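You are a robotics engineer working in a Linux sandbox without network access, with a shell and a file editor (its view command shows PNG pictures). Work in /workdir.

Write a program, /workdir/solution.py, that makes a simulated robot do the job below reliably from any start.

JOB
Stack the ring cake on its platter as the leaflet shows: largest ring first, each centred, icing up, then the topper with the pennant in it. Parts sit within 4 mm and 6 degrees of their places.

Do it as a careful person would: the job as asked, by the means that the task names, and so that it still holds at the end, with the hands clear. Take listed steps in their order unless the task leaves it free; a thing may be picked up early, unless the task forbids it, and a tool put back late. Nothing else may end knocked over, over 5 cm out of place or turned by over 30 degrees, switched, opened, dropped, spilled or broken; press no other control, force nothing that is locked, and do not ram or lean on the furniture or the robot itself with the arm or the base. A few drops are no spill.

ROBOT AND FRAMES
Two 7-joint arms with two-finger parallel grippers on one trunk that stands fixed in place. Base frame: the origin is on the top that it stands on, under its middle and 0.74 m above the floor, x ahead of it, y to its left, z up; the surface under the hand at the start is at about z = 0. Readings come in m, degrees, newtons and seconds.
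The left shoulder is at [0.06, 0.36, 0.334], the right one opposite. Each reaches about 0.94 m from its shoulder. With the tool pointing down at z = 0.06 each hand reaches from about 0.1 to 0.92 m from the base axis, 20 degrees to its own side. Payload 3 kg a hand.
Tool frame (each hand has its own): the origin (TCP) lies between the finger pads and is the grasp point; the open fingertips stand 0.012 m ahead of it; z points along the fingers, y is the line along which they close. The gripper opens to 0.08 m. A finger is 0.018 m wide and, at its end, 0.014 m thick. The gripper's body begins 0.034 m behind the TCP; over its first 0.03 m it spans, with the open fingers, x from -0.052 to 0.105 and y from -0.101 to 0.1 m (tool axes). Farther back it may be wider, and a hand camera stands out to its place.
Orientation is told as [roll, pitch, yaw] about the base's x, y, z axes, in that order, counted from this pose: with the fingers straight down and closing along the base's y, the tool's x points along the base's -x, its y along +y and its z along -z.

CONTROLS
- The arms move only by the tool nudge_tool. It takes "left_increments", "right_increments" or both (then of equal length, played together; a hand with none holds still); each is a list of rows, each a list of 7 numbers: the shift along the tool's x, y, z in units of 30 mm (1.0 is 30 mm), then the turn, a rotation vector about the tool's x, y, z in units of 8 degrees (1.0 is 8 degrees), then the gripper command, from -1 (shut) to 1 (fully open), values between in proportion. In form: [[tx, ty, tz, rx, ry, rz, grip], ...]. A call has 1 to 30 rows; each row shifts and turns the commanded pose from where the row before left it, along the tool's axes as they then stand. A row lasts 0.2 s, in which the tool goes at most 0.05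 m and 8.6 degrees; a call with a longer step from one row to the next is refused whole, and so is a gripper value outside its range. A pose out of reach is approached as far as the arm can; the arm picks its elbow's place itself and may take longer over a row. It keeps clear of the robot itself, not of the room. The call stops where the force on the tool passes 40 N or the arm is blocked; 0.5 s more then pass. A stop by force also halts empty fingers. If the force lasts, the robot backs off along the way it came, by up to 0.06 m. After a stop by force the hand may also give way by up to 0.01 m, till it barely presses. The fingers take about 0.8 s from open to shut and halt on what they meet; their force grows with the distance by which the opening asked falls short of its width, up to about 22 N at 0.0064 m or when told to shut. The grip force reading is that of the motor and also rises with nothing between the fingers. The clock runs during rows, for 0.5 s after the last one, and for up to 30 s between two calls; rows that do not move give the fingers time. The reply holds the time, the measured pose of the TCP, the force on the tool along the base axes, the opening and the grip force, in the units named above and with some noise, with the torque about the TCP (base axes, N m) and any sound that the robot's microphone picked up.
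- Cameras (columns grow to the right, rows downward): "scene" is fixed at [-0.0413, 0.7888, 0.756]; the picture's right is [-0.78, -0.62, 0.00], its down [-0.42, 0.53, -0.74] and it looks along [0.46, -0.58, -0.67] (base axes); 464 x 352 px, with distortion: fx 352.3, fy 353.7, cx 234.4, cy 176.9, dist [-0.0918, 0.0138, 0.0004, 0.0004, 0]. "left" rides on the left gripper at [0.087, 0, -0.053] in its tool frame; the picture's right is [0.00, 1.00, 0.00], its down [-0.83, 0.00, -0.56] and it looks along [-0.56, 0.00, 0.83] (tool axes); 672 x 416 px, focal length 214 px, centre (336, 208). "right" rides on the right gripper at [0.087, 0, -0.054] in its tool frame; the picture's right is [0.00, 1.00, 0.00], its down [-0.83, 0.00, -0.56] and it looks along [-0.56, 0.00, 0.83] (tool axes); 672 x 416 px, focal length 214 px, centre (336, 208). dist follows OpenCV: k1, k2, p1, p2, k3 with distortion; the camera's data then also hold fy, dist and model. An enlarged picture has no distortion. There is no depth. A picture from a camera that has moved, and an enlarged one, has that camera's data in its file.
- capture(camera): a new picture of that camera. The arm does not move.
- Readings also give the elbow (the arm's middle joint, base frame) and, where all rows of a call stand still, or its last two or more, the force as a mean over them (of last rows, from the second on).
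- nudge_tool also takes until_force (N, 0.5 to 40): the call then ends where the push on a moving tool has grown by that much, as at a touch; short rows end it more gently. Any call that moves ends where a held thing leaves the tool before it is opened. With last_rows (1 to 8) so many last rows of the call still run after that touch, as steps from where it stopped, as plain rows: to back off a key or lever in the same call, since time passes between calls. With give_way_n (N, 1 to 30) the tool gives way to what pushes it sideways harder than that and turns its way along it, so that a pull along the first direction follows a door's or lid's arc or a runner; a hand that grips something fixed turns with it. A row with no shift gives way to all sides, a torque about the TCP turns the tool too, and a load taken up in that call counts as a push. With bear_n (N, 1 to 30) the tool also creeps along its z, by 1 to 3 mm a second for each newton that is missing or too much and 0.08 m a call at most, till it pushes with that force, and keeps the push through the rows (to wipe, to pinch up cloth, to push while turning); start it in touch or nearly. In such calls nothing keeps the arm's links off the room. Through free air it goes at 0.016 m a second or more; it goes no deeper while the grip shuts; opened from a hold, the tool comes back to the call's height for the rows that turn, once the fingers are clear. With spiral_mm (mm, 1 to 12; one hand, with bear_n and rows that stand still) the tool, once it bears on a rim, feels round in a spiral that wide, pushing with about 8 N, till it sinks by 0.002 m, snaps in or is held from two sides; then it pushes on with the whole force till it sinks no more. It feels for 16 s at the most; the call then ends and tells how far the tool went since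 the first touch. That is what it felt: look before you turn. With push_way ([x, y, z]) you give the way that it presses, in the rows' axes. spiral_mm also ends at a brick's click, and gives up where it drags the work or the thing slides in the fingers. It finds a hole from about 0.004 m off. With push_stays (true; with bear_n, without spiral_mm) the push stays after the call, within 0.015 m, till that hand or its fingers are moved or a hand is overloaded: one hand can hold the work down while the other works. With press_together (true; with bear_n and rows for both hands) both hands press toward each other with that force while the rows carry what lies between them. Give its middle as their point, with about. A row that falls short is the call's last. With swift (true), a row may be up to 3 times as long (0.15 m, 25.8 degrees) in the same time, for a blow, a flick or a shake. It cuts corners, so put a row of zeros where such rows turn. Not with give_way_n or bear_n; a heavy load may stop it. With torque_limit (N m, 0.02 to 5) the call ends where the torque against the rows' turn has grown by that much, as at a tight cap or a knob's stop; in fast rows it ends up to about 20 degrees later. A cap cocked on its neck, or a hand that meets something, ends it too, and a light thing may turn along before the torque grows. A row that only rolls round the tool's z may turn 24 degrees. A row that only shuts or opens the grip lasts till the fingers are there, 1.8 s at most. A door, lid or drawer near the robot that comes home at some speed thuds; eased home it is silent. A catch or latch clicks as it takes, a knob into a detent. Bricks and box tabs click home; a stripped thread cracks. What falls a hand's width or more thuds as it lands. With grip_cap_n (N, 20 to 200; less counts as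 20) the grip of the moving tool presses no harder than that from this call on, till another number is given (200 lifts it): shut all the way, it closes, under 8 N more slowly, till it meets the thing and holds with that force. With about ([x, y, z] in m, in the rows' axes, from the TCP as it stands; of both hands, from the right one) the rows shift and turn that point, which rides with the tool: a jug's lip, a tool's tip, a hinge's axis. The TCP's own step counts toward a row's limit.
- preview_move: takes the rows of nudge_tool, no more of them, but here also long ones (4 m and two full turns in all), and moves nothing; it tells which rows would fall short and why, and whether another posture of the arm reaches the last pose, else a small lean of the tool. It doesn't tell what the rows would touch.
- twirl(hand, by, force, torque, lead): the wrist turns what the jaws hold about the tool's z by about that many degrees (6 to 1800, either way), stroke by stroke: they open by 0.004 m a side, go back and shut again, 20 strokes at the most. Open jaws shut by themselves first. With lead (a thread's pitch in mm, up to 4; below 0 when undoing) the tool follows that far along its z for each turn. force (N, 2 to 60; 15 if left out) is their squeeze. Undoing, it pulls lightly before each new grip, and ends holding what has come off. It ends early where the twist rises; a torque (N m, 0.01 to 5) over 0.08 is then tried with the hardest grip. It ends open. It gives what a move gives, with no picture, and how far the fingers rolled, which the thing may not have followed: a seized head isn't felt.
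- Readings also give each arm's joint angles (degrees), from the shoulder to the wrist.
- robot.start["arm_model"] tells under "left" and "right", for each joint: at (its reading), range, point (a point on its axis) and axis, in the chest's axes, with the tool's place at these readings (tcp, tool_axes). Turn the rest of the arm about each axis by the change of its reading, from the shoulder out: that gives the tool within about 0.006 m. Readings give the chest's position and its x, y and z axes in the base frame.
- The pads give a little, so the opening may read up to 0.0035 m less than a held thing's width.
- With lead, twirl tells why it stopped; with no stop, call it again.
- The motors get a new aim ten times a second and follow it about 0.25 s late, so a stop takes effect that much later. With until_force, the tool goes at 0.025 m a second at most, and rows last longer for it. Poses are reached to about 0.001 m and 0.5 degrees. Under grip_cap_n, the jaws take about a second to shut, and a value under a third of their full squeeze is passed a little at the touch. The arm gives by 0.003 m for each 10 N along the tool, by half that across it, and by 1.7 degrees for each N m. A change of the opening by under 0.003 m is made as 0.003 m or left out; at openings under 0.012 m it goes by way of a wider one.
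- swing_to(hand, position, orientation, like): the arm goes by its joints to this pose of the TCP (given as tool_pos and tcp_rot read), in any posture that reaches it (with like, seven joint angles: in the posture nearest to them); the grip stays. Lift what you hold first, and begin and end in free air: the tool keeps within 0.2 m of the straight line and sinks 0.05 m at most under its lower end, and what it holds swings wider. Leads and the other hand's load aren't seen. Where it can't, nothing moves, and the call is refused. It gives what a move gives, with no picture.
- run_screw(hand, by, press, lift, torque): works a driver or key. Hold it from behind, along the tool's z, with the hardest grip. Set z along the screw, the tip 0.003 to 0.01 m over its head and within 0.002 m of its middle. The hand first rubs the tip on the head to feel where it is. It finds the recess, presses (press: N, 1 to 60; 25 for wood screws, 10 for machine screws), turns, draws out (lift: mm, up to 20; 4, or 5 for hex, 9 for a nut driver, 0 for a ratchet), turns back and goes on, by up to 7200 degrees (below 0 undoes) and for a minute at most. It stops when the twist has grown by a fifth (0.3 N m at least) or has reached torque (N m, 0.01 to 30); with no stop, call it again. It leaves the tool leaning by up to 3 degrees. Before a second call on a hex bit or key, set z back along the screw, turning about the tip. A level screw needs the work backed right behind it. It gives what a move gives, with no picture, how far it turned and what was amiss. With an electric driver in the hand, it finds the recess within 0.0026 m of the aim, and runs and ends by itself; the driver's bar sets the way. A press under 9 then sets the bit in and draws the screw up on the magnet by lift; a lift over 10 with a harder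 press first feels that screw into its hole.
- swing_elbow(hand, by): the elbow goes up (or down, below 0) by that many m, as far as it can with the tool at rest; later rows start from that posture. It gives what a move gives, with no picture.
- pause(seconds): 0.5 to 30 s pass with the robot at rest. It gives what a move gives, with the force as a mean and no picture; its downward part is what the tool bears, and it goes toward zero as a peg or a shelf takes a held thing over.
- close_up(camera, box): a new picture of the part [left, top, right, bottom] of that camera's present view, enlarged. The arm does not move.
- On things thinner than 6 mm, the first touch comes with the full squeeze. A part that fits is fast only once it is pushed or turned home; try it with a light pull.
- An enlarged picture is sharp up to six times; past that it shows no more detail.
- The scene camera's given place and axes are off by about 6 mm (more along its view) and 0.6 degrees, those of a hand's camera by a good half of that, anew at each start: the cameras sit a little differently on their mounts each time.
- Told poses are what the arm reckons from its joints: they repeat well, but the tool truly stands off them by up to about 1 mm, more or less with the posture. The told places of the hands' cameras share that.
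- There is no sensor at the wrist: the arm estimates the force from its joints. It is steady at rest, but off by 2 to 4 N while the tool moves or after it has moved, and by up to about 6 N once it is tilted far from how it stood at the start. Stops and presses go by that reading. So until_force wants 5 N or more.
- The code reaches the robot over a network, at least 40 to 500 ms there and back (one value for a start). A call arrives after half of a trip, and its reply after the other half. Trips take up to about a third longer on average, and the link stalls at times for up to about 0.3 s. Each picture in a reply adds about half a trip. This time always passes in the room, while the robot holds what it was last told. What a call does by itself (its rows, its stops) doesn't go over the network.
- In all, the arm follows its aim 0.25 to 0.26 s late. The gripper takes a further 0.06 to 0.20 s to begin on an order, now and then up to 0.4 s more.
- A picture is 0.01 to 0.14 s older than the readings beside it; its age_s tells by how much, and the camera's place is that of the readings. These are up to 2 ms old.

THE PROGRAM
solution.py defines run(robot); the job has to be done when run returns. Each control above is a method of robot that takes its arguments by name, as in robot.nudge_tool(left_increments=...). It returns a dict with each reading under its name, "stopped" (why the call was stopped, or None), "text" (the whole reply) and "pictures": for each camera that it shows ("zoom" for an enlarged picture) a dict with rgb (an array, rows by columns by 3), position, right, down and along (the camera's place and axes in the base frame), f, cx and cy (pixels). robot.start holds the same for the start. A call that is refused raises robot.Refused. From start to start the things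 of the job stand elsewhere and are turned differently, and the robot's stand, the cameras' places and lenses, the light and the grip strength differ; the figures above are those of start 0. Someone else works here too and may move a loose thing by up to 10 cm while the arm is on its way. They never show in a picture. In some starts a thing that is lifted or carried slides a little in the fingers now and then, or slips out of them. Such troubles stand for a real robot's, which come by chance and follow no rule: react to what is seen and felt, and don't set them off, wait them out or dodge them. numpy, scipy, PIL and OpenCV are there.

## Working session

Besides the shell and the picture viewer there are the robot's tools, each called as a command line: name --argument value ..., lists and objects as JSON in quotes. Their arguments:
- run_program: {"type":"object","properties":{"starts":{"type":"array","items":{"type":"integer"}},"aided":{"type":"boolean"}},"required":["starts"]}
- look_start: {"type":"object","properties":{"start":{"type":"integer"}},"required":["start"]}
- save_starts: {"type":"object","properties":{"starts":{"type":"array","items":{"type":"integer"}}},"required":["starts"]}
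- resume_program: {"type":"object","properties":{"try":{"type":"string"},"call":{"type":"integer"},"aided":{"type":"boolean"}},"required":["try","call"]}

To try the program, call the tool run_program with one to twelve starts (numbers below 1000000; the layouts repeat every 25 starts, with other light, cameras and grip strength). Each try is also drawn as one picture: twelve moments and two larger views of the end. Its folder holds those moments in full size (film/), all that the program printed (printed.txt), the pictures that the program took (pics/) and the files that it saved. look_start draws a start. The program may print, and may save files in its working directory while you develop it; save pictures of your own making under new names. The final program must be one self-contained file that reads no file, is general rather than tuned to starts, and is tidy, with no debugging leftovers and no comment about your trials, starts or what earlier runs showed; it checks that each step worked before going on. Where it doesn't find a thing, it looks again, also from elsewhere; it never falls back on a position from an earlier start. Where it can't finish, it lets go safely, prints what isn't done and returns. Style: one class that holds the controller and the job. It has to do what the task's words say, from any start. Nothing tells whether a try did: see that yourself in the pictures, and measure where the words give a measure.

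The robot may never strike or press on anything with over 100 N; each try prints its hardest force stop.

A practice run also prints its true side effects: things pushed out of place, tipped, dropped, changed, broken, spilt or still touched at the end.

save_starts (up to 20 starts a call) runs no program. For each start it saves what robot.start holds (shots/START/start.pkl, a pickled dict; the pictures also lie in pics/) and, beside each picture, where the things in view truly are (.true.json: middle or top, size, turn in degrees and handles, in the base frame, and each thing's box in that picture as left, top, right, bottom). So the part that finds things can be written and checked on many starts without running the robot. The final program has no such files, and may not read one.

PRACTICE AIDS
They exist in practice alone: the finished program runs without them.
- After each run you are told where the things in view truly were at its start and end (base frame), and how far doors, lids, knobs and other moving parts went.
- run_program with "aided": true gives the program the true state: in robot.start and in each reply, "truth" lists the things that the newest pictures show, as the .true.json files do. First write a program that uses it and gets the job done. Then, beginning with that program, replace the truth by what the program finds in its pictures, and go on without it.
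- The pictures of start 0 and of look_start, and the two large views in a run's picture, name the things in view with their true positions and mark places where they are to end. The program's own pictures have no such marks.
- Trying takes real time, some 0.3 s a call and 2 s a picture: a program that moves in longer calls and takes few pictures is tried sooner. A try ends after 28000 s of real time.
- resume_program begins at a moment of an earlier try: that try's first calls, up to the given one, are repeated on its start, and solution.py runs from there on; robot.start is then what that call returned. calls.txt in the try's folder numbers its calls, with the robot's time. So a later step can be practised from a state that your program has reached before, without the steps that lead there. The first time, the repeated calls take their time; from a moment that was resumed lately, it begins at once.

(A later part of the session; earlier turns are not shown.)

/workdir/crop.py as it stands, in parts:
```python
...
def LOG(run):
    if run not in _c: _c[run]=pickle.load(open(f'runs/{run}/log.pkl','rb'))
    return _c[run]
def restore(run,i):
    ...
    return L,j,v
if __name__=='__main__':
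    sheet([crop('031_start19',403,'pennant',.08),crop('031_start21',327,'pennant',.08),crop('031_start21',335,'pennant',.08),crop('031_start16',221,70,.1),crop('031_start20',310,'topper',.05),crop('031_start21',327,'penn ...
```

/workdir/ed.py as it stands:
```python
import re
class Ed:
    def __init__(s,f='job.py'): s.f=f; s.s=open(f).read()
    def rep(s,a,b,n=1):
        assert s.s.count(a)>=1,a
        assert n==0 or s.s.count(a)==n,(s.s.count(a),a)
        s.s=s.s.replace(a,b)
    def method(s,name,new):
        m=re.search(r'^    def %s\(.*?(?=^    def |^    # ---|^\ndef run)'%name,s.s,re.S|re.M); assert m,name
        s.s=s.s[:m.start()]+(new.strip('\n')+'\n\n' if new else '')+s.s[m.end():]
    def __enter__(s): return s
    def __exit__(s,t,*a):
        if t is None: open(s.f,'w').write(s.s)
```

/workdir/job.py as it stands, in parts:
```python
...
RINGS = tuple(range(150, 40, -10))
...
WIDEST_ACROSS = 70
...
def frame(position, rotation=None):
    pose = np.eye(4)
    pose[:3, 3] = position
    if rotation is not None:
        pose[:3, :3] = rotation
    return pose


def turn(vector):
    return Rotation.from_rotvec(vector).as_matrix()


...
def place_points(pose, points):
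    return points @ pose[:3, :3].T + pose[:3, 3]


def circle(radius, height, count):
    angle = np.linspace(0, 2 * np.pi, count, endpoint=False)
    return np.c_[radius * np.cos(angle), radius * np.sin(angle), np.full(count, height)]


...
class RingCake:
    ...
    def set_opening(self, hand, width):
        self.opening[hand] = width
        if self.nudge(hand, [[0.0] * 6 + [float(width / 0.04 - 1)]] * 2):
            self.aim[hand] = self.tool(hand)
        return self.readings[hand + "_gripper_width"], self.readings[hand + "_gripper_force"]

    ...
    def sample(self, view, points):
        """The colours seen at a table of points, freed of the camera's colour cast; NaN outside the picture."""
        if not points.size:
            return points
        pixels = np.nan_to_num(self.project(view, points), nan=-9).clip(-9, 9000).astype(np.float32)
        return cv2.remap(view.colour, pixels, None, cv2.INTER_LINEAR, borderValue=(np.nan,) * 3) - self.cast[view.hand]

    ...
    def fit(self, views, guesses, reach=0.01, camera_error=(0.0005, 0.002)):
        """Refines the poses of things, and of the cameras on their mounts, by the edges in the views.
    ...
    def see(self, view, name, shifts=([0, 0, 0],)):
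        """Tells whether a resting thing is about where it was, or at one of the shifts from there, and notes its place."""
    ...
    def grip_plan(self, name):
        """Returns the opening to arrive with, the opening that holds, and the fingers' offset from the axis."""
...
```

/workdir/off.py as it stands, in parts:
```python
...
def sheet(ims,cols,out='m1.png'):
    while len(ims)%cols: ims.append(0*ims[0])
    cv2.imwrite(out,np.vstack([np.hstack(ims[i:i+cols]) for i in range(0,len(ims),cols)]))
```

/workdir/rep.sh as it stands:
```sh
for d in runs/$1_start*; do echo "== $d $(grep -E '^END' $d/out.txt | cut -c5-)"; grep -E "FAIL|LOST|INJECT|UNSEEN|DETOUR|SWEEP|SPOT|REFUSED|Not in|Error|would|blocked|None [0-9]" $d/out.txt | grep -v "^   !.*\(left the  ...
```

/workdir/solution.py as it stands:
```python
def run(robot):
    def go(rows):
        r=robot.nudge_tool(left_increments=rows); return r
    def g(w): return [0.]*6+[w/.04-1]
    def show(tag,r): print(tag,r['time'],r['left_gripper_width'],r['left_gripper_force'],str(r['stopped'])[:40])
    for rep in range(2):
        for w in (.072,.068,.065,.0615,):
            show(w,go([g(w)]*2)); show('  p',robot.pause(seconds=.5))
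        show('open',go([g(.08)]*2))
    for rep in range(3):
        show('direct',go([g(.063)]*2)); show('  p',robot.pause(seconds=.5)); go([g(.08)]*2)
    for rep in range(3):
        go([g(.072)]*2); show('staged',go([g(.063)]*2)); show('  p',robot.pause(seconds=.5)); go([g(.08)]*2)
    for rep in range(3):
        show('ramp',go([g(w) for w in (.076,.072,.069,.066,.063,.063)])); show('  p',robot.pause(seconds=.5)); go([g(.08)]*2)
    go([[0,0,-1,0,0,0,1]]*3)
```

resume_program --try "039_start17" --call 219

```text
start 17: the program ran to its end; ended at 437 s after 49 calls; force stops 0; side effects: none; picture: runs/042_start17/film.png
truly, at the start (base frame, m): almond cake ring middle [0.44, -0.255, 0.012], turned -90.0 degrees; almond cake ring middle [0.445, -0.075, 0.012], turned -90.0 degrees; almond cake ring middle [0.45, 0.445, 0.012], turned -90.0 degrees; almond cake ring middle [0.285, 0.005, 0.012], turned -90.0 degrees; almond cake ring middle [0.31, 0.385, 0.012], turned -90.0 degrees; almond cake ring middle [0.295, -0.14, 0.012], turned -90.0 degrees; almond cake ring middle [0.273, -0.285, 0.012], turned -170.0 degrees; almond cake ring middle [0.47, 0.07, 0.012], turned -90.0 degrees; almond cake ring middle [0.465, 0.31, 0.012], turned -90.0 degrees; almond cake ring middle [0.33, 0.498, 0.012], turned -90.0 degrees; almond cake ring middle [0.44, -0.255, 0.012], turned -90.0 degrees; striped cake topper middle [0.485, 0.225, 0.029], turned -90.0 degrees; cake pennant middle [0.485, 0.14, 0.046], turned -90.0 degrees; ring cake leaflet middle [0.63, 0.095, 0.133], turned -90.0 degrees; cake platter middle [0.3, 0.2, 0.015], turned -90.0 degrees; pastry board middle [0.36, 0.095, 0.013], turned -90.0 degrees
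truly, at the end (base frame, m): almond cake ring middle [0.301, 0.2, 0.032], turned -30.0 degrees; almond cake ring middle [0.3, 0.2, 0.045], turned -54.0 degrees; almond cake ring middle [0.3, 0.199, 0.058], turned -140.0 degrees; almond cake ring middle [0.3, 0.201, 0.071], turned -86.0 degrees; almond cake ring middle [0.299, 0.199, 0.084], turned -130.0 degrees; almond cake ring middle [0.299, 0.201, 0.097], turned -65.0 degrees; almond cake ring middle [0.3, 0.202, 0.11], turned -140.0 degrees; almond cake ring middle [0.301, 0.201, 0.123], turned -75.0 degrees; almond cake ring middle [0.465, 0.309, 0.012], turned -90.0 degrees; almond cake ring middle [0.33, 0.498, 0.012], turned -90.0 degrees; almond cake ring middle [0.44, -0.255, 0.012], turned -90.0 degrees; striped cake topper middle [0.485, 0.225, 0.029], turned -90.0 degrees; cake pennant middle [0.485, 0.139, 0.046], turned -90.0 degrees; cake platter middle [0.3, 0.2, 0.015], turned -90.0 degrees; ring cake leaflet middle [0.63, 0.095, 0.133], turned -90.0 degrees; pastry board middle [0.36, 0.095, 0.013], turned -90.0 degrees
0.072 370.9 0.0722 0.0 None
  p 372.1 0.0722 0.1 None
0.068 373.5 0.0671 1.2 stopped in row 2 (left hand): the held t
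  p 374.7 0.0675 1.3 None
0.065 376.0 0.0593 8.4 stopped in row 2 (left hand): the held t
  p 377.2 0.0655 1.5 None
0.0615 378.5 0.0566 9.3 stopped in row 2 (left hand): the held t
  p 379.7 0.0581 13.4 None
open 381.1 0.0796 0.1 None
0.072 382.4 0.0714 0.0 None
  p 383.7 0.0714 0.1 None
0.068 384.9 0.0679 1.2 None
  p 386.1 0.0679 0.9 None
0.065 387.4 0.0636 2.2 stopped in row 2 (left hand): the held t
  p 388.7 0.0632 1.0 None
0.0615 390.0 0.0566 9.4 stopped in row 2 (left hand): the held t
  p 391.3 0.0608 18.1 None
open 392.6 0.08 0.0 None
direct 394.3 0.0573 8.9 stopped in row 2 (left hand): the held t
  p 395.5 0.0608 15.3 None
direct 398.4 0.0636 1.8 None
  p 399.7 0.0632 1.5 None
direct 402.5 0.0577 8.8 stopped in row 2 (left hand): the held t
  p 403.8 0.0585 10.1 None
staged 407.9 0.0577 9.3 stopped in row 2 (left hand): the held t
  p 409.2 0.0632 2.7 None
staged 413.3 0.0612 3.9 stopped in row 2 (left hand): the held t
  p 414.6 0.0628 6.0 None
staged 418.8 0.0616 3.5 stopped in row 2 (left hand): the held t
  p 420.0 0.0612 2.3 None
ramp 423.4 0.0616 3.5 stopped in row 6 (left hand): the held t
  p 424.6 0.0651 8.5 None
ramp 428.2 0.0577 8.5 stopped in row 6 (left hand): the held t
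  p 429.4 0.0601 13.2 None
ramp 432.8 0.0616 3.1 stopped in row 6 (left hand): the held t
  p 434.0 0.0644 6.2 None
```

```bash
cd /workdir; cat > e1.py <<'E'
from ed import Ed
with Ed() as e:
    e.rep('''        if hold < free:
            width, force = self.set_opening(hand, hold)
            return force > 0.6 if name in RINGS else width > hold + 0.003
''','''        if name not in RINGS:
            return self.set_opening(hand, hold)[0] > hold + 0.003
        if name <= WIDEST_ACROSS:
            self.set_opening(hand, hold)
            for _ in range(4):  # on a soft ring the fingers overshoot before they come to rest
                width, force = self.set_opening(hand, hold)
                if width > hold - 0.002 and force > 0.6:
                    return True
            return force > 0.6
''')
    e.rep('''        free, hold, _ = self.grip_plan(name)
        if name not in RINGS:''','''        hold = self.grip_plan(name)[1]
        if name not in RINGS:''')
    e.rep('''        fits = [self.fit([view], {name: (frame(shift) @ self.things[name], spread)}, reach) for shift in shifts]
        poses, share, _ = max(fits, key=lambda fit: fit[1][name])
''','''        fits = []
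        for shift in shifts:
            fits.append(self.fit([view], {name: (frame(shift) @ self.things[name], spread)}, reach))
            if fits[-1][1][name] > 0.9:
                break
        poses, share, _ = max(fits, key=lambda fit: fit[1][name])
''')
    e.rep('''        shifts = np.vstack([[0, 0, 0], circle(0.015, 0, 8)])
        return bool(view) and self.see(view, "platter") and self.see(view, name, shifts[:9 if name in RINGS else 1])
''','''        shifts = np.vstack([[0, 0, 0], circle(0.015, 0, 8), circle(0.03, 0, 12)])
        return bool(view) and self.see(view, "platter") and self.see(view, name, shifts if name in RINGS else shifts[:1])
''')
E
python e1.py; printf 'import sys; sys.path.insert(0,"/workdir")\nimport dev\ndef run(robot): dev.run(robot,{})\n' > solution.py
```

```text
(no output)
```

run_program --starts '[31,32,28,59,44,52,35,40]' --aided true

```text
start 31: the program ran to its end; ended at 509 s after 317 calls; force stops 0; side effects: none; picture: runs/043_start31/film.png
truly, at the start (base frame, m): almond cake ring middle [0.44, -0.205, 0.012], turned -90.0 degrees; almond cake ring middle [0.445, -0.025, 0.012], turned -90.0 degrees; almond cake ring middle [0.45, 0.495, 0.012], turned -90.0 degrees; almond cake ring middle [0.285, 0.055, 0.012], turned -90.0 degrees; almond cake ring middle [0.31, 0.435, 0.012], turned -90.0 degrees; almond cake ring middle [0.295, -0.09, 0.012], turned -90.0 degrees; almond cake ring middle [0.29, -0.225, 0.012], turned -90.0 degrees; almond cake ring middle [0.47, 0.12, 0.012], turned -90.0 degrees; almond cake ring middle [0.465, 0.36, 0.012], turned -90.0 degrees; almond cake ring middle [0.33, 0.548, 0.012], turned -90.0 degrees; almond cake ring middle [0.44, -0.205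, 0.012], turned -90.0 degrees; striped cake topper middle [0.485, 0.275, 0.029], turned -90.0 degrees; cake pennant middle [0.485, 0.19, 0.046], turned -90.0 degrees; ring cake leaflet middle [0.635, 0.153, 0.133], turned -90.0 degrees; cake platter middle [0.3, 0.25, 0.015], turned -90.0 degrees; pastry board middle [0.36, 0.145, 0.013], turned -90.0 degrees
truly, at the end (base frame, m): almond cake ring middle [0.301, 0.249, 0.032], turned 0.0 degrees; almond cake ring middle [0.3, 0.25, 0.045], turned -65.0 degrees; almond cake ring middle [0.3, 0.249, 0.058], turned -130.0 degrees; almond cake ring middle [0.3, 0.251, 0.071], turned -85.0 degrees; almond cake ring middle [0.3, 0.249, 0.084], turned -130.0 degrees; almond cake ring middle [0.3, 0.25, 0.097], turned -75.0 degrees; almond cake ring middle [0.299, 0.25, 0.11], turned -80.0 degrees; almond cake ring middle [0.3, 0.251, 0.123], turned -75.0 degrees; almond cake ring middle [0.3, 0.249, 0.136], turned -90.0 degrees; almond cake ring middle [0.3, 0.25, 0.149], turned -135.0 degrees; almond cake ring middle [0.301, 0.251, 0.162], turned -32.0 degrees; striped cake topper middle [0.3, 0.251, 0.178], turned -72.0 degrees; cake pennant middle [0.3, 0.231, 0.215], turned -88.0 degrees

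start 32: the program ran to its end; ended at 600 s after 430 calls; force stops 0; side effects: none; picture: runs/043_start32/film.png
truly, at the start (base frame, m): almond cake ring middle [0.44, -0.205, 0.012], turned -90.0 degrees; almond cake ring middle [0.445, -0.025, 0.012], turned -90.0 degrees; almond cake ring middle [0.511, 0.494, 0.012], turned -79.0 degrees; almond cake ring middle [0.285, 0.055, 0.012], turned -90.0 degrees; almond cake ring middle [0.31, 0.435, 0.012], turned -90.0 degrees; almond cake ring middle [0.295, -0.09, 0.012], turned -90.0 degrees; almond cake ring middle [0.271, -0.213, 0.012], turned -117.0 degrees; almond cake ring middle [0.47, 0.12, 0.012], turned -90.0 degrees; almond cake ring middle [0.46, 0.348, 0.012], turned -172.0 degrees; almond cake ring middle [0.338, 0.576, 0.012], turned -93.0 degrees; almond cake ring middle [0.44, -0.205, 0.012], turned -90.0 degrees; striped cake topper middle [0.485, 0.275, 0.029], turned -90.0 degrees; cake pennant middle [0.485, 0.19, 0.046], turned -90.0 degrees; ring cake leaflet middle [0.63, 0.145, 0.133], turned -90.0 degrees; cake platter middle [0.3, 0.25, 0.015], turned -90.0 degrees; pastry board middle [0.36, 0.145, 0.013], turned -90.0 degrees
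truly, at the end (base frame, m): almond cake ring middle [0.3, 0.251, 0.032], turned 10.0 degrees; almond cake ring middle [0.3, 0.251, 0.045], turned -65.0 degrees; almond cake ring middle [0.301, 0.249, 0.058], turned -120.0 degrees; almond cake ring middle [0.3, 0.25, 0.071], turned -85.0 degrees; almond cake ring middle [0.301, 0.249, 0.084], turned -130.0 degrees; almond cake ring middle [0.299, 0.252, 0.097], turned -75.0 degrees; almond cake ring middle [0.301, 0.251, 0.11], turned -97.0 degrees; almond cake ring middle [0.301, 0.251, 0.123], turned -75.0 degrees; almond cake ring middle [0.224, 0.127, 0.012], turned 73.0 degrees; almond cake ring middle [0.303, 0.251, 0.136], turned -172.0 degrees; almond cake ring middle [0.44, -0.205, 0.012], turned -90.0 degrees; striped cake topper middle [0.485, 0.275, 0.029], turned -90.0 degrees; cake pennant middle [0.485, 0.19, 0.046], turned -90.0 degrees

start 28: the program ran to its end; ended at 488 s after 349 calls; force stops 0; side effects: none; picture: runs/043_start28/film.png
truly, at the start (base frame, m): almond cake ring middle [0.44, -0.255, 0.012], turned -90.0 degrees; almond cake ring middle [0.445, -0.075, 0.012], turned -90.0 degrees; almond cake ring middle [0.45, 0.445, 0.012], turned -90.0 degrees; almond cake ring middle [0.285, 0.005, 0.012], turned -90.0 degrees; almond cake ring middle [0.31, 0.385, 0.012], turned -90.0 degrees; almond cake ring middle [0.295, -0.14, 0.012], turned -90.0 degrees; almond cake ring middle [0.273, -0.269, 0.012], turned -35.0 degrees; almond cake ring middle [0.47, 0.07, 0.012], turned -90.0 degrees; almond cake ring middle [0.465, 0.31, 0.012], turned -90.0 degrees; almond cake ring middle [0.33, 0.498, 0.012], turned -90.0 degrees; almond cake ring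 middle [0.44, -0.255, 0.012], turned -90.0 degrees; striped cake topper middle [0.485, 0.225, 0.029], turned -90.0 degrees; cake pennant middle [0.485, 0.14, 0.046], turned -90.0 degrees; ring cake leaflet middle [0.63, 0.095, 0.133], turned -90.0 degrees; cake platter middle [0.3, 0.2, 0.015], turned -90.0 degrees; pastry board middle [0.36, 0.095, 0.013], turned -90.0 degrees
truly, at the end (base frame, m): almond cake ring middle [0.3, 0.2, 0.032], turned -30.0 degrees; almond cake ring middle [0.3, 0.201, 0.045], turned -55.0 degrees; almond cake ring middle [0.3, 0.2, 0.058], turned -140.0 degrees; almond cake ring middle [0.299, 0.201, 0.071], turned -85.0 degrees; almond cake ring middle [0.3, 0.199, 0.084], turned -130.0 degrees; almond cake ring middle [0.3, 0.201, 0.097], turned -65.0 degrees; almond cake ring middle [0.3, 0.203, 0.11], turned 5.0 degrees; almond cake ring middle [0.301, 0.201, 0.123], turned -75.0 degrees; almond cake ring middle [0.301, 0.199, 0.136], turned -120.0 degrees; almond cake ring middle [0.301, 0.199, 0.149], turned -135.0 degrees; almond cake ring middle [0.3, 0.201, 0.162], turned -46.0 degrees; striped cake topper middle [0.301, 0.2, 0.178], turned -73.0 degrees; cake pennant middle [0.301, 0.18, 0.215], turned -89.0 degrees

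start 59: the program ran to its end; ended at 617 s after 456 calls; force stops 0; side effects: none; picture: runs/043_start59/film.png
truly, at the start (base frame, m): almond cake ring middle [0.44, -0.255, 0.012], turned -90.0 degrees; almond cake ring middle [0.445, -0.075, 0.012], turned -90.0 degrees; almond cake ring middle [0.51, 0.436, 0.012], turned 178.0 degrees; almond cake ring middle [0.285, 0.005, 0.012], turned -90.0 degrees; almond cake ring middle [0.31, 0.385, 0.012], turned -90.0 degrees; almond cake ring middle [0.295, -0.14, 0.012], turned -90.0 degrees; almond cake ring middle [0.29, -0.275, 0.012], turned -90.0 degrees; almond cake ring middle [0.47, 0.07, 0.012], turned -90.0 degrees; almond cake ring middle [0.465, 0.31, 0.012], turned -90.0 degrees; almond cake ring middle [0.33, 0.498, 0.012], turned -90.0 degrees; almond cake ring middle [0.44, -0.255, 0.012], turned -90.0 degrees; striped cake topper middle [0.485, 0.225, 0.029], turned -90.0 degrees; cake pennant middle [0.485, 0.14, 0.046], turned -90.0 degrees; cake platter middle [0.3, 0.2, 0.015], turned -90.0 degrees; ring cake leaflet middle [0.63, 0.095, 0.133], turned -90.0 degrees; pastry board middle [0.36, 0.095, 0.013], turned -90.0 degrees
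truly, at the end (base frame, m): almond cake ring middle [0.3, 0.2, 0.032], turned -29.0 degrees; almond cake ring middle [0.3, 0.2, 0.045], turned -55.0 degrees; almond cake ring middle [0.3, 0.2, 0.058], turned 128.0 degrees; almond cake ring middle [0.3, 0.201, 0.071], turned -85.0 degrees; almond cake ring middle [0.301, 0.199, 0.084], turned -130.0 degrees; almond cake ring middle [0.299, 0.2, 0.097], turned -65.0 degrees; almond cake ring middle [0.299, 0.2, 0.11], turned -59.0 degrees; almond cake ring middle [0.301, 0.201, 0.123], turned -75.0 degrees; almond cake ring middle [0.301, 0.199, 0.136], turned -120.0 degrees; almond cake ring middle [0.302, 0.2, 0.148], turned -136.0 degrees; almond cake ring middle [0.3, 0.201, 0.161], turned -33.0 degrees; striped cake topper middle [0.3, 0.2, 0.177], turned -93.0 degrees; cake pennant middle [0.299, 0.18, 0.215], turned -91.0 degrees

start 44: the program ran to its end; ended at 587 s after 321 calls; force stops 0; side effects: none; picture: runs/043_start44/film.png
truly, at the start (base frame, m): almond cake ring middle [0.44, -0.205, 0.012], turned -90.0 degrees; almond cake ring middle [0.445, -0.025, 0.012], turned -90.0 degrees; almond cake ring middle [0.45, 0.495, 0.012], turned -90.0 degrees; almond cake ring middle [0.285, 0.055, 0.012], turned -90.0 degrees; almond cake ring middle [0.31, 0.435, 0.012], turned -90.0 degrees; almond cake ring middle [0.295, -0.09, 0.012], turned -90.0 degrees; almond cake ring middle [0.29, -0.225, 0.012], turned -90.0 degrees; almond cake ring middle [0.47, 0.12, 0.012], turned -90.0 degrees; almond cake ring middle [0.465, 0.36, 0.012], turned -90.0 degrees; almond cake ring middle [0.33, 0.548, 0.012], turned -90.0 degrees; almond cake ring middle [0.44, -0.205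, 0.012], turned -90.0 degrees; striped cake topper middle [0.485, 0.275, 0.029], turned -90.0 degrees; cake pennant middle [0.485, 0.19, 0.046], turned -90.0 degrees; ring cake leaflet middle [0.63, 0.145, 0.133], turned -90.0 degrees; cake platter middle [0.3, 0.25, 0.015], turned -90.0 degrees; yellow t-shirt middle [0.356, -0.375, 0.045], its own corners (two of the hem, then the upper outer ends) [[0.354, -0.438, 0.007], [0.351, -0.386, 0.006], [0.452, -0.319, 0.006], [0.273, -0.424, 0.006]], the middle of its top edge [0.38, -0.322, 0.021], 16% lying open
truly, at the end (base frame, m): almond cake ring middle [0.3, 0.25, 0.032], turned 10.0 degrees; almond cake ring middle [0.299, 0.25, 0.045], turned -65.0 degrees; almond cake ring middle [0.3, 0.25, 0.058], turned -130.0 degrees; almond cake ring middle [0.299, 0.251, 0.071], turned -85.0 degrees; almond cake ring middle [0.3, 0.249, 0.084], turned -130.0 degrees; almond cake ring middle [0.299, 0.251, 0.097], turned -75.0 degrees; almond cake ring middle [0.299, 0.251, 0.11], turned -80.0 degrees; almond cake ring middle [0.3, 0.251, 0.123], turned -75.0 degrees; almond cake ring middle [0.3, 0.249, 0.136], turned -90.0 degrees; almond cake ring middle [0.301, 0.249, 0.149], turned -135.0 degrees; almond cake ring middle [0.3, 0.251, 0.162], turned -31.0 degrees; striped cake topper middle [0.301, 0.251, 0.178], turned -77.0 degrees; cake pennant middle [0.301, 0.231, 0.215], turned -89.0 degrees

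start 52: the program ran to its end; ended at 556 s after 319 calls; force stops 0; side effects: none; picture: runs/043_start52/film.png
truly, at the start (base frame, m): almond cake ring middle [0.44, -0.205, 0.012], turned -90.0 degrees; almond cake ring middle [0.445, -0.025, 0.012], turned -90.0 degrees; almond cake ring middle [0.45, 0.495, 0.012], turned -90.0 degrees; almond cake ring middle [0.285, 0.055, 0.012], turned -90.0 degrees; almond cake ring middle [0.31, 0.435, 0.012], turned -90.0 degrees; almond cake ring middle [0.295, -0.09, 0.012], turned -90.0 degrees; almond cake ring middle [0.29, -0.225, 0.012], turned -90.0 degrees; almond cake ring middle [0.47, 0.12, 0.012], turned -90.0 degrees; almond cake ring middle [0.448, 0.346, 0.012], turned 7.0 degrees; almond cake ring middle [0.33, 0.548, 0.012], turned -90.0 degrees; almond cake ring middle [0.44, -0.205, 0.012], turned -90.0 degrees; striped cake topper middle [0.485, 0.275, 0.029], turned -90.0 degrees; cake pennant middle [0.485, 0.19, 0.046], turned -90.0 degrees; ring cake leaflet middle [0.63, 0.145, 0.133], turned -90.0 degrees; cake platter middle [0.3, 0.25, 0.015], turned -90.0 degrees; pastry board middle [0.36, 0.145, 0.013], turned -90.0 degrees
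truly, at the end (base frame, m): almond cake ring middle [0.3, 0.251, 0.032], turned 10.0 degrees; almond cake ring middle [0.3, 0.251, 0.045], turned -65.0 degrees; almond cake ring middle [0.3, 0.249, 0.058], turned -130.0 degrees; almond cake ring middle [0.299, 0.251, 0.071], turned -85.0 degrees; almond cake ring middle [0.301, 0.249, 0.084], turned -130.0 degrees; almond cake ring middle [0.3, 0.251, 0.097], turned -75.0 degrees; almond cake ring middle [0.3, 0.25, 0.11], turned -80.0 degrees; almond cake ring middle [0.3, 0.251, 0.123], turned -75.0 degrees; almond cake ring middle [0.301, 0.249, 0.136], turned -24.0 degrees; almond cake ring middle [0.302, 0.249, 0.149], turned -136.0 degrees; almond cake ring middle [0.3, 0.252, 0.162], turned -32.0 degrees; striped cake topper middle [0.3, 0.252, 0.178], turned -79.0 degrees; cake pennant middle [0.3, 0.231, 0.215], turned -88.0 degrees

start 35: the program ran to its end; ended at 555 s after 332 calls; force stops 0; side effects: none; picture: runs/043_start35/film.png
truly, at the start (base frame, m): almond cake ring middle [0.44, -0.205, 0.012], turned -90.0 degrees; almond cake ring middle [0.445, -0.025, 0.012], turned -90.0 degrees; almond cake ring middle [0.45, 0.495, 0.012], turned -90.0 degrees; almond cake ring middle [0.285, 0.055, 0.012], turned -90.0 degrees; almond cake ring middle [0.31, 0.435, 0.012], turned -90.0 degrees; almond cake ring middle [0.295, -0.09, 0.012], turned -90.0 degrees; almond cake ring middle [0.281, -0.207, 0.012], turned -75.0 degrees; almond cake ring middle [0.47, 0.12, 0.012], turned -90.0 degrees; almond cake ring middle [0.465, 0.36, 0.012], turned -90.0 degrees; almond cake ring middle [0.33, 0.548, 0.012], turned -90.0 degrees; almond cake ring middle [0.44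, -0.205, 0.012], turned -90.0 degrees; striped cake topper middle [0.485, 0.275, 0.029], turned -90.0 degrees; cake pennant middle [0.485, 0.19, 0.046], turned -90.0 degrees; cake platter middle [0.3, 0.25, 0.015], turned -90.0 degrees; ring cake leaflet middle [0.63, 0.145, 0.133], turned -90.0 degrees; pastry board middle [0.36, 0.145, 0.013], turned -90.0 degrees
truly, at the end (base frame, m): almond cake ring middle [0.299, 0.249, 0.032], turned -40.0 degrees; almond cake ring middle [0.3, 0.25, 0.045], turned -66.0 degrees; almond cake ring middle [0.3, 0.25, 0.058], turned -130.0 degrees; almond cake ring middle [0.299, 0.251, 0.071], turned -85.0 degrees; almond cake ring middle [0.3, 0.249, 0.084], turned -130.0 degrees; almond cake ring middle [0.3, 0.251, 0.097], turned -75.0 degrees; almond cake ring middle [0.3, 0.251, 0.11], turned -45.0 degrees; almond cake ring middle [0.3, 0.251, 0.123], turned -75.0 degrees; almond cake ring middle [0.3, 0.249, 0.136], turned -90.0 degrees; almond cake ring middle [0.3, 0.25, 0.149], turned -135.0 degrees; almond cake ring middle [0.301, 0.251, 0.162], turned -31.0 degrees; striped cake topper middle [0.301, 0.252, 0.178], turned -79.0 degrees; cake pennant middle [0.301, 0.231, 0.215], turned -89.0 degrees

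start 40: the program ran to its end; ended at 460 s after 321 calls; force stops 0; side effects: none; picture: runs/043_start40/film.png
truly, at the start (base frame, m): almond cake ring middle [0.44, -0.255, 0.012], turned -90.0 degrees; almond cake ring middle [0.445, -0.075, 0.012], turned -90.0 degrees; almond cake ring middle [0.45, 0.445, 0.012], turned -90.0 degrees; almond cake ring middle [0.285, 0.005, 0.012], turned -90.0 degrees; almond cake ring middle [0.31, 0.385, 0.012], turned -90.0 degrees; almond cake ring middle [0.295, -0.14, 0.012], turned -90.0 degrees; almond cake ring middle [0.284, -0.264, 0.012], turned -111.0 degrees; almond cake ring middle [0.47, 0.07, 0.012], turned -90.0 degrees; almond cake ring middle [0.465, 0.31, 0.012], turned -90.0 degrees; almond cake ring middle [0.331, 0.525, 0.012], turned -61.0 degrees; almond cake ring middle [0.44, -0.255, 0.012], turned -90.0 degrees; striped cake topper middle [0.485, 0.225, 0.029], turned -90.0 degrees; cake pennant middle [0.485, 0.14, 0.046], turned -90.0 degrees; ring cake leaflet middle [0.63, 0.095, 0.133], turned -90.0 degrees; yellow t-shirt middle [0.356, -0.425, 0.045], its own corners (two of the hem, then the upper outer ends) [[0.354, -0.488, 0.007], [0.351, -0.436, 0.006], [0.452, -0.369, 0.006], [0.273, -0.474, 0.006]], the middle of its top edge [0.38, -0.372, 0.021], 16% lying open; washing trug middle [0.36, -0.427, 0.035], turned -90.0 degrees
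truly, at the end (base frame, m): almond cake ring middle [0.301, 0.201, 0.032], turned -30.0 degrees; almond cake ring middle [0.3, 0.201, 0.045], turned -55.0 degrees; almond cake ring middle [0.3, 0.199, 0.058], turned -140.0 degrees; almond cake ring middle [0.299, 0.201, 0.071], turned -85.0 degrees; almond cake ring middle [0.3, 0.199, 0.084], turned -130.0 degrees; almond cake ring middle [0.3, 0.202, 0.097], turned -64.0 degrees; almond cake ring middle [0.301, 0.201, 0.11], turned -70.0 degrees; almond cake ring middle [0.301, 0.201, 0.123], turned -75.0 degrees; almond cake ring middle [0.3, 0.199, 0.136], turned -120.0 degrees; almond cake ring middle [0.301, 0.198, 0.149], turned -137.0 degrees; almond cake ring middle [0.3, 0.203, 0.162], turned -31.0 degrees; striped cake topper middle [0.301, 0.202, 0.178], turned -73.0 degrees; cake pennant middle [0.301, 0.182, 0.215], turned -88.0 degrees
```

```bash
cd /workdir; bash rep.sh 043 120 6; echo; sed -n '/PLAN 70/,$p' runs/043_start32/out.txt | grep -v "see platter" | cut -c1-190 | head -70
```

```text
== runs/043_start28 150:0,0 140:0,1 130:0,0 120:-1,1 110:0,-1 100:0,1 90:0,3 80:1,1 70:1,-1 60:1,-1 50:0,1 topper:1,0 pennant:1,-2 488.0
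   held 50 0.00 UNSEEN [0.396, -0.11, 0.012] tilt 0 yaw -76.0 0.0451 0.0
   LOST 50 [0.3786, -0.0592, 0.088] 384.3
   SPOT 50 True 1.00 -1.9,-0.8,-0.4 273
   check 50 FAIL 93.9,-311.0,-150.0 true 96.0,-310.0,-19.6 0 388.7
== runs/043_start31 150:1,-1 140:0,0 130:0,-1 120:0,1 110:0,-1 100:0,0 90:-1,0 80:0,1 70:0,-1 60:0,0 50:1,1 topper:0,1 pennant:0,-1 508.4
== runs/043_start32 150:0,1 140:0,1 130:1,-1 120:0,0 110:1,-1 100:-1,2 90:1,1 80:1,1 70:-76,-123/180 60:3,1 50:140,-455 topper:185,25 pennant:185,-42 600.0
   SPOT 140 True 1.00 -0.9,0.5,-0.4 61
   check 140 FAIL 117.2,-264.3,-33.0 true 117.0,-264.0,-19.6 0 103.5
   check 60 FAIL 3.0,0.8,0.0 true 3.0,1.0,104.4 0 384.5
   grip 0.055 0.0554 0.0 z 0.1552 FAIL
   check 60 FAIL 3.3,0.9,0.0 true 3.0,1.0,104.4 0 415.3
   grip 0.055 0.0554 0.1 z 0.1555 FAIL
== runs/043_start35 150:-1,-1 140:0,0 130:0,0 120:-1,1 110:0,-1 100:0,1 90:0,1 80:0,1 70:0,-1 60:0,0 50:1,1 topper:1,2 pennant:1,-1/3 554.7
   SPOT 150 True 1.00 1.9,-0.6,-0.4 44
   check 150 FAIL 142.0,-455.6,-20.0 true 140.0,-455.0,-19.6 0 86.7
== runs/043_start40 150:1,1 140:0,1 130:0,-1 120:-1,1 110:0,-1 100:0,2 90:1,1 80:1,1 70:0,-1 60:1,-2 50:0,3 topper:1,2 pennant:1,0/3 460.1
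== runs/043_start44 150:0,0 140:-1,0 130:0,0 120:-1,1 110:0,-1 100:-1,1 90:-1,1 80:0,1 70:0,-1 60:1,-1 50:0,1 topper:1,1 pennant:1,-1/3 586.4
== runs/043_start52 150:0,1 140:0,1 130:0,-1 120:-1,1 110:1,-1 100:0,1 90:0,0 80:0,1 70:1,-1 60:2,-1 50:0,2 topper:0,2 pennant:0,-1/4 555.2
== runs/043_start59 150:0,0 140:0,0 130:0,0 120:0,1 110:1,-1 100:-1,0 90:-1,0 80:1,1 70:1,-1 60:2,0 50:0,1 topper:0,0 pennant:-1,-2/3 616.5
   see platter 0.45 -0.5,-1.0,0.0 FAIL
   SPOT platter True 0.67 0.5,-0.9,0.0 45
   check topper FAIL 3.3,2.4,0.0 true 3.0,3.0,142.0 0 411.2
   check topper FAIL 3.2,1.2,0.0 true 3.0,2.0,142.0 0 437.2
   SPOT platter True 0.84 0.5,-1.2,0.0 352
   check topper FAIL 2.7,1.7,0.0 true 3.0,2.0,142.0 0 484.0
   held topper 0.72 d 2.8,2.1,0.0 err -0.8,-2.3,0.9 tilt 1.6/2 0.0224 18.1
   held topper 0.80 d -2.4,-1.5,-0.0 err -0.7,-1.2,0.6 tilt 1.9/3 0.0223 20.2

PLAN 70 ('left', ([0.462, 0.346, 0.021], -30, 18), ([0.301, 0.25, 0.145], -30, 18)) 323.8 209
   see 70 1.00 -0.3,-0.2,-0.4 
   see 70 1.00 -0.1,-0.2,-0.4 
   grip 0.065 0.0653 1.1 z 0.0198 
   held 70 0.93 d -0.4,0.1,0.0 err -0.2,-0.3,0.6 tilt 0.5/0 0.0653 1.2
   see 70 1.00 0.2,-1.0,-0.4 
   check 70  1.0,-1.2,0.0 true 1.0,-1.0,104.4 0 356.8
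PLAN 60 ('left', ([0.34, 0.576, 0.021], 40, 18), ([0.302, 0.248, 0.158], -35, 18)) 356.8 232
   see 60 0.85 0.1,-0.5,-0.4 
   see 60 0.88 -0.1,-0.4,-0.4 
   grip 0.055 0.0554 1.0 z 0.0203 
   held 60 0.65 d 0.0,0.0,0.0 err -0.2,-0.2,0.5 tilt 0.0/0 0.0554 1.9
   MOVED 70 [0.301, 0.249, 0.136] [0.224, 0.127, 0.012] tilt 180 nudge_tool 379.1 L [0.302, 0.2477, 0.1604] R [0.1897, -0.7099, 0.3539]
   see 60 1.00 0.0,-0.8,12.6 
   check 60 FAIL 3.0,0.8,0.0 true 3.0,1.0,104.4 0 384.5
PLAN 60 ('right', ([0.303, 0.25, 0.156], 105, 0), ([0.3, 0.249, 0.156], 105, 0)) 384.5 253
   grip 0.055 0.0554 0.0 z 0.1552 FAIL
   see 60 0.81 -0.7,0.8,12.6 
   check 60 FAIL 3.3,0.9,0.0 true 3.0,1.0,104.4 0 415.3
PLAN 60 ('right', ([0.302, 0.252, 0.156], 25, 0), ([0.299, 0.251, 0.156], 25, 0)) 415.3 274
   grip 0.055 0.0554 0.1 z 0.1555 FAIL
   see 60 0.85 -0.5,0.9,12.6 
   check 60 FAIL 3.3,1.0,0.0 true 3.0,1.0,104.4 0 437.8
PLAN 60 ('right', ([0.302, 0.252, 0.156], 25, 0), ([0.299, 0.251, 0.156], 25, 0)) 437.8 293
   grip 0.055 0.0554 0.0 z 0.1556 FAIL
   see 60 0.92 -0.6,0.8,12.6 
   check 60 FAIL 3.3,0.8,0.0 true 3.0,1.0,104.4 0 459.9
PLAN 60 ('right', ([0.302, 0.252, 0.156], 25, 0), ([0.299, 0.251, 0.156], 25, 0)) 459.9 312
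   grip 0.055 0.0554 0.1 z 0.1555 FAIL
   see 60 0.79 -0.5,0.7,12.6 
   check 60 FAIL 3.4,1.0,0.0 true 3.0,1.0,104.4 0 482.0
PLAN 60 ('right', ([0.302, 0.252, 0.156], 25, 0), ([0.299, 0.251, 0.156], 25, 0)) 482.0 331
   grip 0.055 0.0554 0.0 z 0.1553 FAIL
   see 60 0.77 -0.6,0.8,12.6 
   check 60 FAIL 3.3,1.0,0.0 true 3.0,1.0,104.4 0 504.2
PLAN 60 ('right', ([0.302, 0.252, 0.156], 25, 0), ([0.299, 0.251, 0.156], 25, 0)) 504.2 350
   grip 0.055 0.0554 0.1 z 0.1548 FAIL
   see 60 0.75 -0.6,0.8,12.6 
   check 60 FAIL 3.4,0.9,0.0 true 3.0,1.0,104.4 0 526.5
PLAN 60 ('right', ([0.302, 0.252, 0.156], 25, 0), ([0.299, 0.251, 0.156], 25, 0)) 526.5 369
   grip 0.055 0.0554 0.1 z 0.1555 FAIL
   see 60 0.79 -0.7,0.8,12.6 
   check 60 FAIL 3.3,1.0,0.0 true 3.0,1.0,104.4 0 548.7
PLAN 60 ('right', ([0.302, 0.252, 0.156], 25, 0), ([0.299, 0.251, 0.156], 25, 0)) 548.7 388
   grip 0.055 0.0554 0.1 z 0.1557 FAIL
   see 60 0.83 -0.5,0.9,12.6 
   check 60 FAIL 3.3,1.0,0.0 true 3.0,1.0,104.4 0 571.0
PLAN 60 ('right', ([0.302, 0.252, 0.156], 25, 0), ([0.299, 0.251, 0.156], 25, 0)) 571.0 407
   grip 0.055 0.0554 0.2 z 0.1556 FAIL
   see 60 0.73 -0.5,0.9,12.6 
   check 60 FAIL 3.3,1.2,0.0 true 3.0,1.0,104.4 0 593.2
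Not in place: ring of 60 mm, ring of 50 mm, topper, pennant
END 150:0,1 140:0,1 130:1,-1 120:0,0 110:1,-1 100:-1,2 90:1,1 80:1,1 70:-76,-123/180 60:3,1 50:140,-455 topper:185,25 pennant:185,-42 600.0
```

```bash
cd /workdir; python - <<'E'
from crop import *
L=LOG('043_start32')
for i in range(222,254):
    e=L[i]; r=e['r']; l=e['last']; print(i,e['m'][:7],e['tag'],r.get('time'),l['left_tool_pos'],l['left_tcp_rot'],l['left_gripper_width'],l['left_wrist_force'],r.get('heard'),e['T'][70]['centre'],e['T'][70]['tilt'])
ims=[cv2.resize(list(e['pictures'].values())[0]['rgb'][...,::-1],(448,277)) for i,e in enumerate(L) if 222<=i<254 and 'state' in e]
sheet(ims,3)
E
```

```text
222 nudge_t  344.6 [0.4614, 0.3464, 0.0498] [-0.1, 17.8, -30.1] 0.0653 [-0.2, 2.1, -1.3] None [0.459, 0.347, 0.041] 0
223 capture see_held 70 None [0.4614, 0.3464, 0.0498] [-0.1, 17.8, -30.1] 0.0653 [-0.2, 2.1, -1.3] None [0.459, 0.348, 0.041] 0
224 nudge_t  348.1 [0.301, 0.2496, 0.1568] [-0.3, 18.3, -30.2] 0.0653 [-0.2, 1.1, 0.2] None [0.299, 0.251, 0.148] 1
225 capture carry 70 None [0.301, 0.2496, 0.1568] [-0.3, 18.3, -30.2] 0.0653 [-0.2, 1.1, 0.2] None [0.299, 0.251, 0.149] 1
226 nudge_t  350.1 [0.3033, 0.2473, 0.1467] [-0.3, 18.3, -30.2] 0.0653 [-1.0, 1.9, 1.1] None [0.301, 0.249, 0.138] 1
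227 nudge_t  351.4 [0.3032, 0.2473, 0.1467] [-0.3, 18.3, -30.2] 0.0801 [-1.0, 1.9, 1.5] None [0.301, 0.249, 0.136] 0
228 nudge_t  352.8 [0.3029, 0.2476, 0.1865] [-0.3, 18.3, -30.2] 0.0801 [-0.5, 0.6, -0.2] None [0.301, 0.249, 0.136] 0
229 nudge_t  354.1 [0.3029, 0.2483, 0.3195] [-0.3, 18.1, -30.2] 0.0801 [-0.6, 0.0, 0.3] None [0.301, 0.249, 0.136] 0
230 swing_t  355.5 [0.3563, 0.217, 0.32] [0.0, 20.2, -29.9] 0.0801 [0.0, 0.4, 1.4] None [0.301, 0.249, 0.136] 0
231 nudge_t  356.8 [0.3551, 0.2174, 0.2493] [0.0, 20.1, -30.0] 0.0801 [-0.9, 0.6, 0.4] None [0.301, 0.249, 0.136] 0
232 capture see_seated 70 None [0.3551, 0.2174, 0.2493] [0.0, 20.1, -30.0] 0.0801 [-0.9, 0.6, 0.4] None [0.301, 0.249, 0.136] 0
233 nudge_t  358.2 [0.3552, 0.2172, 0.3202] [0.0, 19.9, -29.9] 0.0801 [-0.6, 0.8, -0.1] None [0.301, 0.249, 0.136] 0
234 swing_t  360.8 [0.3402, 0.5764, 0.32] [-0.2, 17.9, 40.0] 0.0801 [0.0, 0.0, 0.7] None [0.301, 0.249, 0.136] 0
235 nudge_t  362.7 [0.3406, 0.5756, 0.0955] [-0.2, 18.0, 39.9] 0.0801 [-0.9, 1.6, -0.1] None [0.301, 0.249, 0.136] 0
236 capture pick 60 None [0.3406, 0.5756, 0.0955] [-0.2, 18.0, 39.9] 0.0801 [-0.9, 1.6, -0.1] None [0.301, 0.249, 0.136] 0
237 nudge_t  364.1 [0.3404, 0.5772, 0.05] [-0.2, 17.9, 39.9] 0.0801 [-0.9, 0.0, -0.4] None [0.301, 0.249, 0.136] 0
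238 capture pick 60 None [0.3404, 0.5772, 0.05] [-0.2, 17.9, 39.9] 0.0801 [-0.9, 0.0, -0.4] None [0.301, 0.249, 0.136] 0
239 nudge_t  365.2 [0.3404, 0.5771, 0.0447] [-0.2, 17.9, 39.9] 0.0801 [-0.7, 1.3, 0.7] None [0.301, 0.249, 0.136] 0
240 nudge_t  367.7 [0.3395, 0.5768, 0.0203] [-0.1, 17.9, 39.9] 0.0801 [-0.7, 0.5, -0.3] None [0.301, 0.249, 0.136] 0
241 nudge_t  368.9 [0.3395, 0.5768, 0.0203] [-0.1, 17.9, 39.9] 0.0556 [-0.6, 0.5, -0.3] None [0.301, 0.249, 0.136] 0
242 nudge_t  369.9 [0.3395, 0.5768, 0.0203] [-0.1, 17.9, 39.9] 0.0554 [-0.6, 0.4, -0.3] None [0.301, 0.249, 0.136] 0
243 nudge_t  371.4 [0.3393, 0.5771, 0.0502] [-0.1, 17.9, 39.9] 0.0554 [-0.1, -0.3, -0.6] None [0.301, 0.249, 0.136] 0
244 capture see_held 60 None [0.3393, 0.5771, 0.0502] [-0.1, 17.9, 39.9] 0.0554 [-0.1, -0.3, -0.6] None [0.301, 0.249, 0.136] 0
245 nudge_t  375.7 [0.3011, 0.2476, 0.1706] [0.0, 17.8, -35.1] 0.0554 [-0.6, 0.7, 0.6] None [0.301, 0.249, 0.136] 0
246 capture carry 60 None [0.3011, 0.2476, 0.1706] [0.0, 17.8, -35.1] 0.0554 [-0.6, 0.7, 0.6] None [0.301, 0.249, 0.136] 0
247 nudge_t  377.8 [0.302, 0.2477, 0.1604] [-0.1, 17.8, -35.1] 0.0554 [-0.8, 0.5, 0.7] None [0.301, 0.249, 0.136] 0
248 nudge_t  379.1 [0.302, 0.2477, 0.1604] [-0.1, 17.8, -35.1] 0.0785 [-0.7, 0.5, 0.9] None [0.224, 0.127, 0.012] 180
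249 nudge_t  380.5 [0.302, 0.2477, 0.2004] [-0.1, 17.8, -35.1] 0.0785 [-0.6, 1.1, -0.2] None [0.224, 0.127, 0.012] 180
250 nudge_t  381.8 [0.3021, 0.2477, 0.3194] [-0.1, 17.6, -35.1] 0.0785 [-2.1, 1.1, 0.0] None [0.224, 0.127, 0.012] 180
251 swing_t  383.2 [0.3561, 0.217, 0.3198] [-0.3, 20.2, -30.1] 0.0785 [-0.4, 1.0, 0.4] None [0.224, 0.127, 0.012] 180
252 nudge_t  384.5 [0.3557, 0.2171, 0.2627] [0.1, 19.9, -30.0] 0.0785 [-0.5, 0.7, 0.9] None [0.224, 0.127, 0.012] 180
253 capture see_seated 60 None [0.3557, 0.2171, 0.2627] [0.1, 19.9, -30.0] 0.0785 [-0.5, 0.7, 0.9] None [0.224, 0.127, 0.012] 180
```

View /workdir/m1.png

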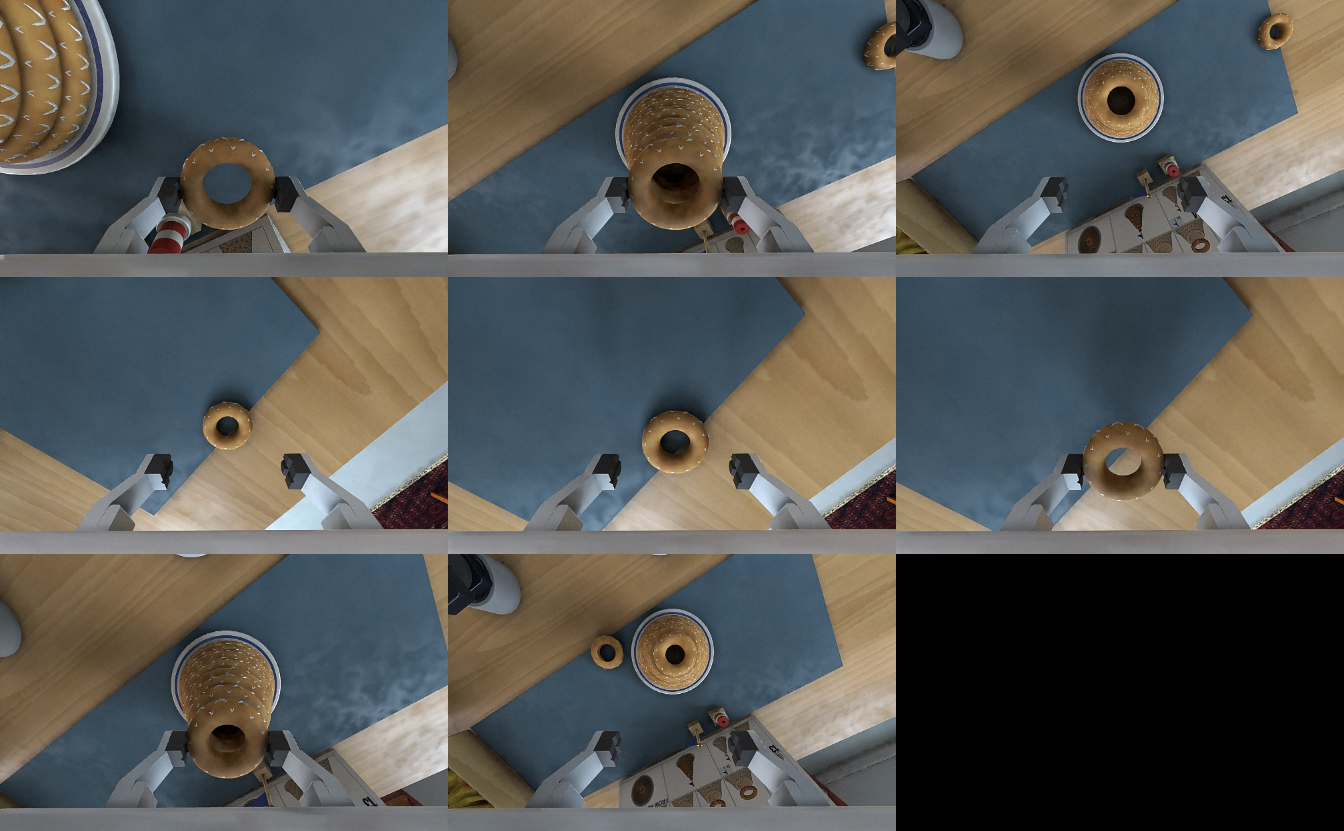

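```bash
cd /workdir; head -c 1500 rel.py; echo; echo ----; head -c 1200 an12.py; echo; cat > t30.py <<'E'
from crop import *
import sys
def unwrap(j,v,pose,name,n=720):
    rr=np.linspace(name/2000-RING_WALL,name/2000,24); mid=name/2000-RING_WALL/2
    z=np.array([.0075+np.sqrt(max(.0055**2-max(abs(r-mid)-.0029,0)**2,0)) for r in rr])
    P=np.stack([place_points(pose,circle(r,zz,n)) for r,zz in zip(rr,z)]); return j.sample(v,P)
if __name__=='__main__':
    run='043_start32'; L=LOG(run); ims=[]
    for i,e in enumerate(L):
        if e['tag'].startswith('pick') and 'state' in e and L[i-2]['tag']!=e['tag'] and i<245:
            name=int(e['tag'].split()[1]); L,j,v=restore(run,i); j.see(v,name); p=frame(j.things[name][:3,3],turn(np.radians(e['T'][name]['yaw'])*UP))
            c=unwrap(j,v,p,name); im=np.nan_to_num(np.exp(c)*1.3).clip(0,255).astype(np.uint8)[...,::-1]; im=cv2.resize(im,(1080,48)); cv2.putText(im,str(name),(2,12),0,.45,(0,255,0)); 
            for a in range(0,1080,90): im[-4:,a]=(0,255,0)
            ims.append(im)
    sheet(ims,1)
E
python t30.py
```

```text
import pickle,sys,glob,numpy as np
from scipy.spatial.transform import Rotation as Ro
for f in sorted(glob.glob('runs/0*_start*/log.pkl')):
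    if f<'runs/'+sys.argv[1]: continue
    try: L=pickle.load(open(f,'rb'))
    except Exception as e: continue
    L=[e for e in L if 'time' in e.get('r',{})] if isinstance(L,list) and L and 'r' in L[0] else []
    for a,b,c in zip(L,L[1:],L[2:]):
        for h in('left','right'):
            ra,rb=a['r'],b['r']
            if h+'_gripper_width' not in ra or 'T' not in a: continue
            k=a.get('held')
            if k in(70,60,50) and rb[h+'_gripper_width']-ra[h+'_gripper_width']>.006 and .08<ra[h+'_tool_pos'][2]<.19 and k in a['T']:
                R=Ro.from_euler('xyz',ra[h+'_tcp_rot'],degrees=True).as_matrix()@np.diag([-1,1,-1]); d=lambda n:(R.T@np.subtract(c['T'][n]['centre'],a['T'][n]['centre'])*1000).round().astype(int)[:2].tolist()
                tip=ra[h+'_tool_pos'][2]+.012*R[2,2]-.009*abs(R[2,0])
                low=a['T'][k+10]['foot_top_z'][1]
                print(f[5:-8],h[0],k,'pitch %2.0f'%ra[h+'_tcp_rot'][1],'w',ra[h+'_gripper_width'],ra[h+'_gripper_force'],'->',rb[h+'_gripper_width'],'Fz',ra[h+'_wrist_force'][2],'tipgap %.1f'%((tip-(.025+.013*((150-k)//10)))*1000),'ringgap',round((a['T'][k]['foot_top_z'][0]-low)*1000),'tilt',a['T'][k]['tilt'],'moved',d(k),d(k+10),'***' if max(np.abs(d(k)+d(k+10)))>2 else '')

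----
import json,sys
run=sys.argv[1]
for k in sys.argv[2:]:
    print('==',k); print(open(f'runs/{run}_start{k}/out.txt').read()[:1500])
    for l in open(f'runs/{run}_start{k}/cyc.txt'):
        c=json.loads(l); print(c['D'],c.get('x0',''),' '.join('%d:%.1f/%.1f%s'%(r[0],r[1],r[2],'!' if r[3] else '') for r in c['R']),c['S'][0],c['S'][-2:])
```

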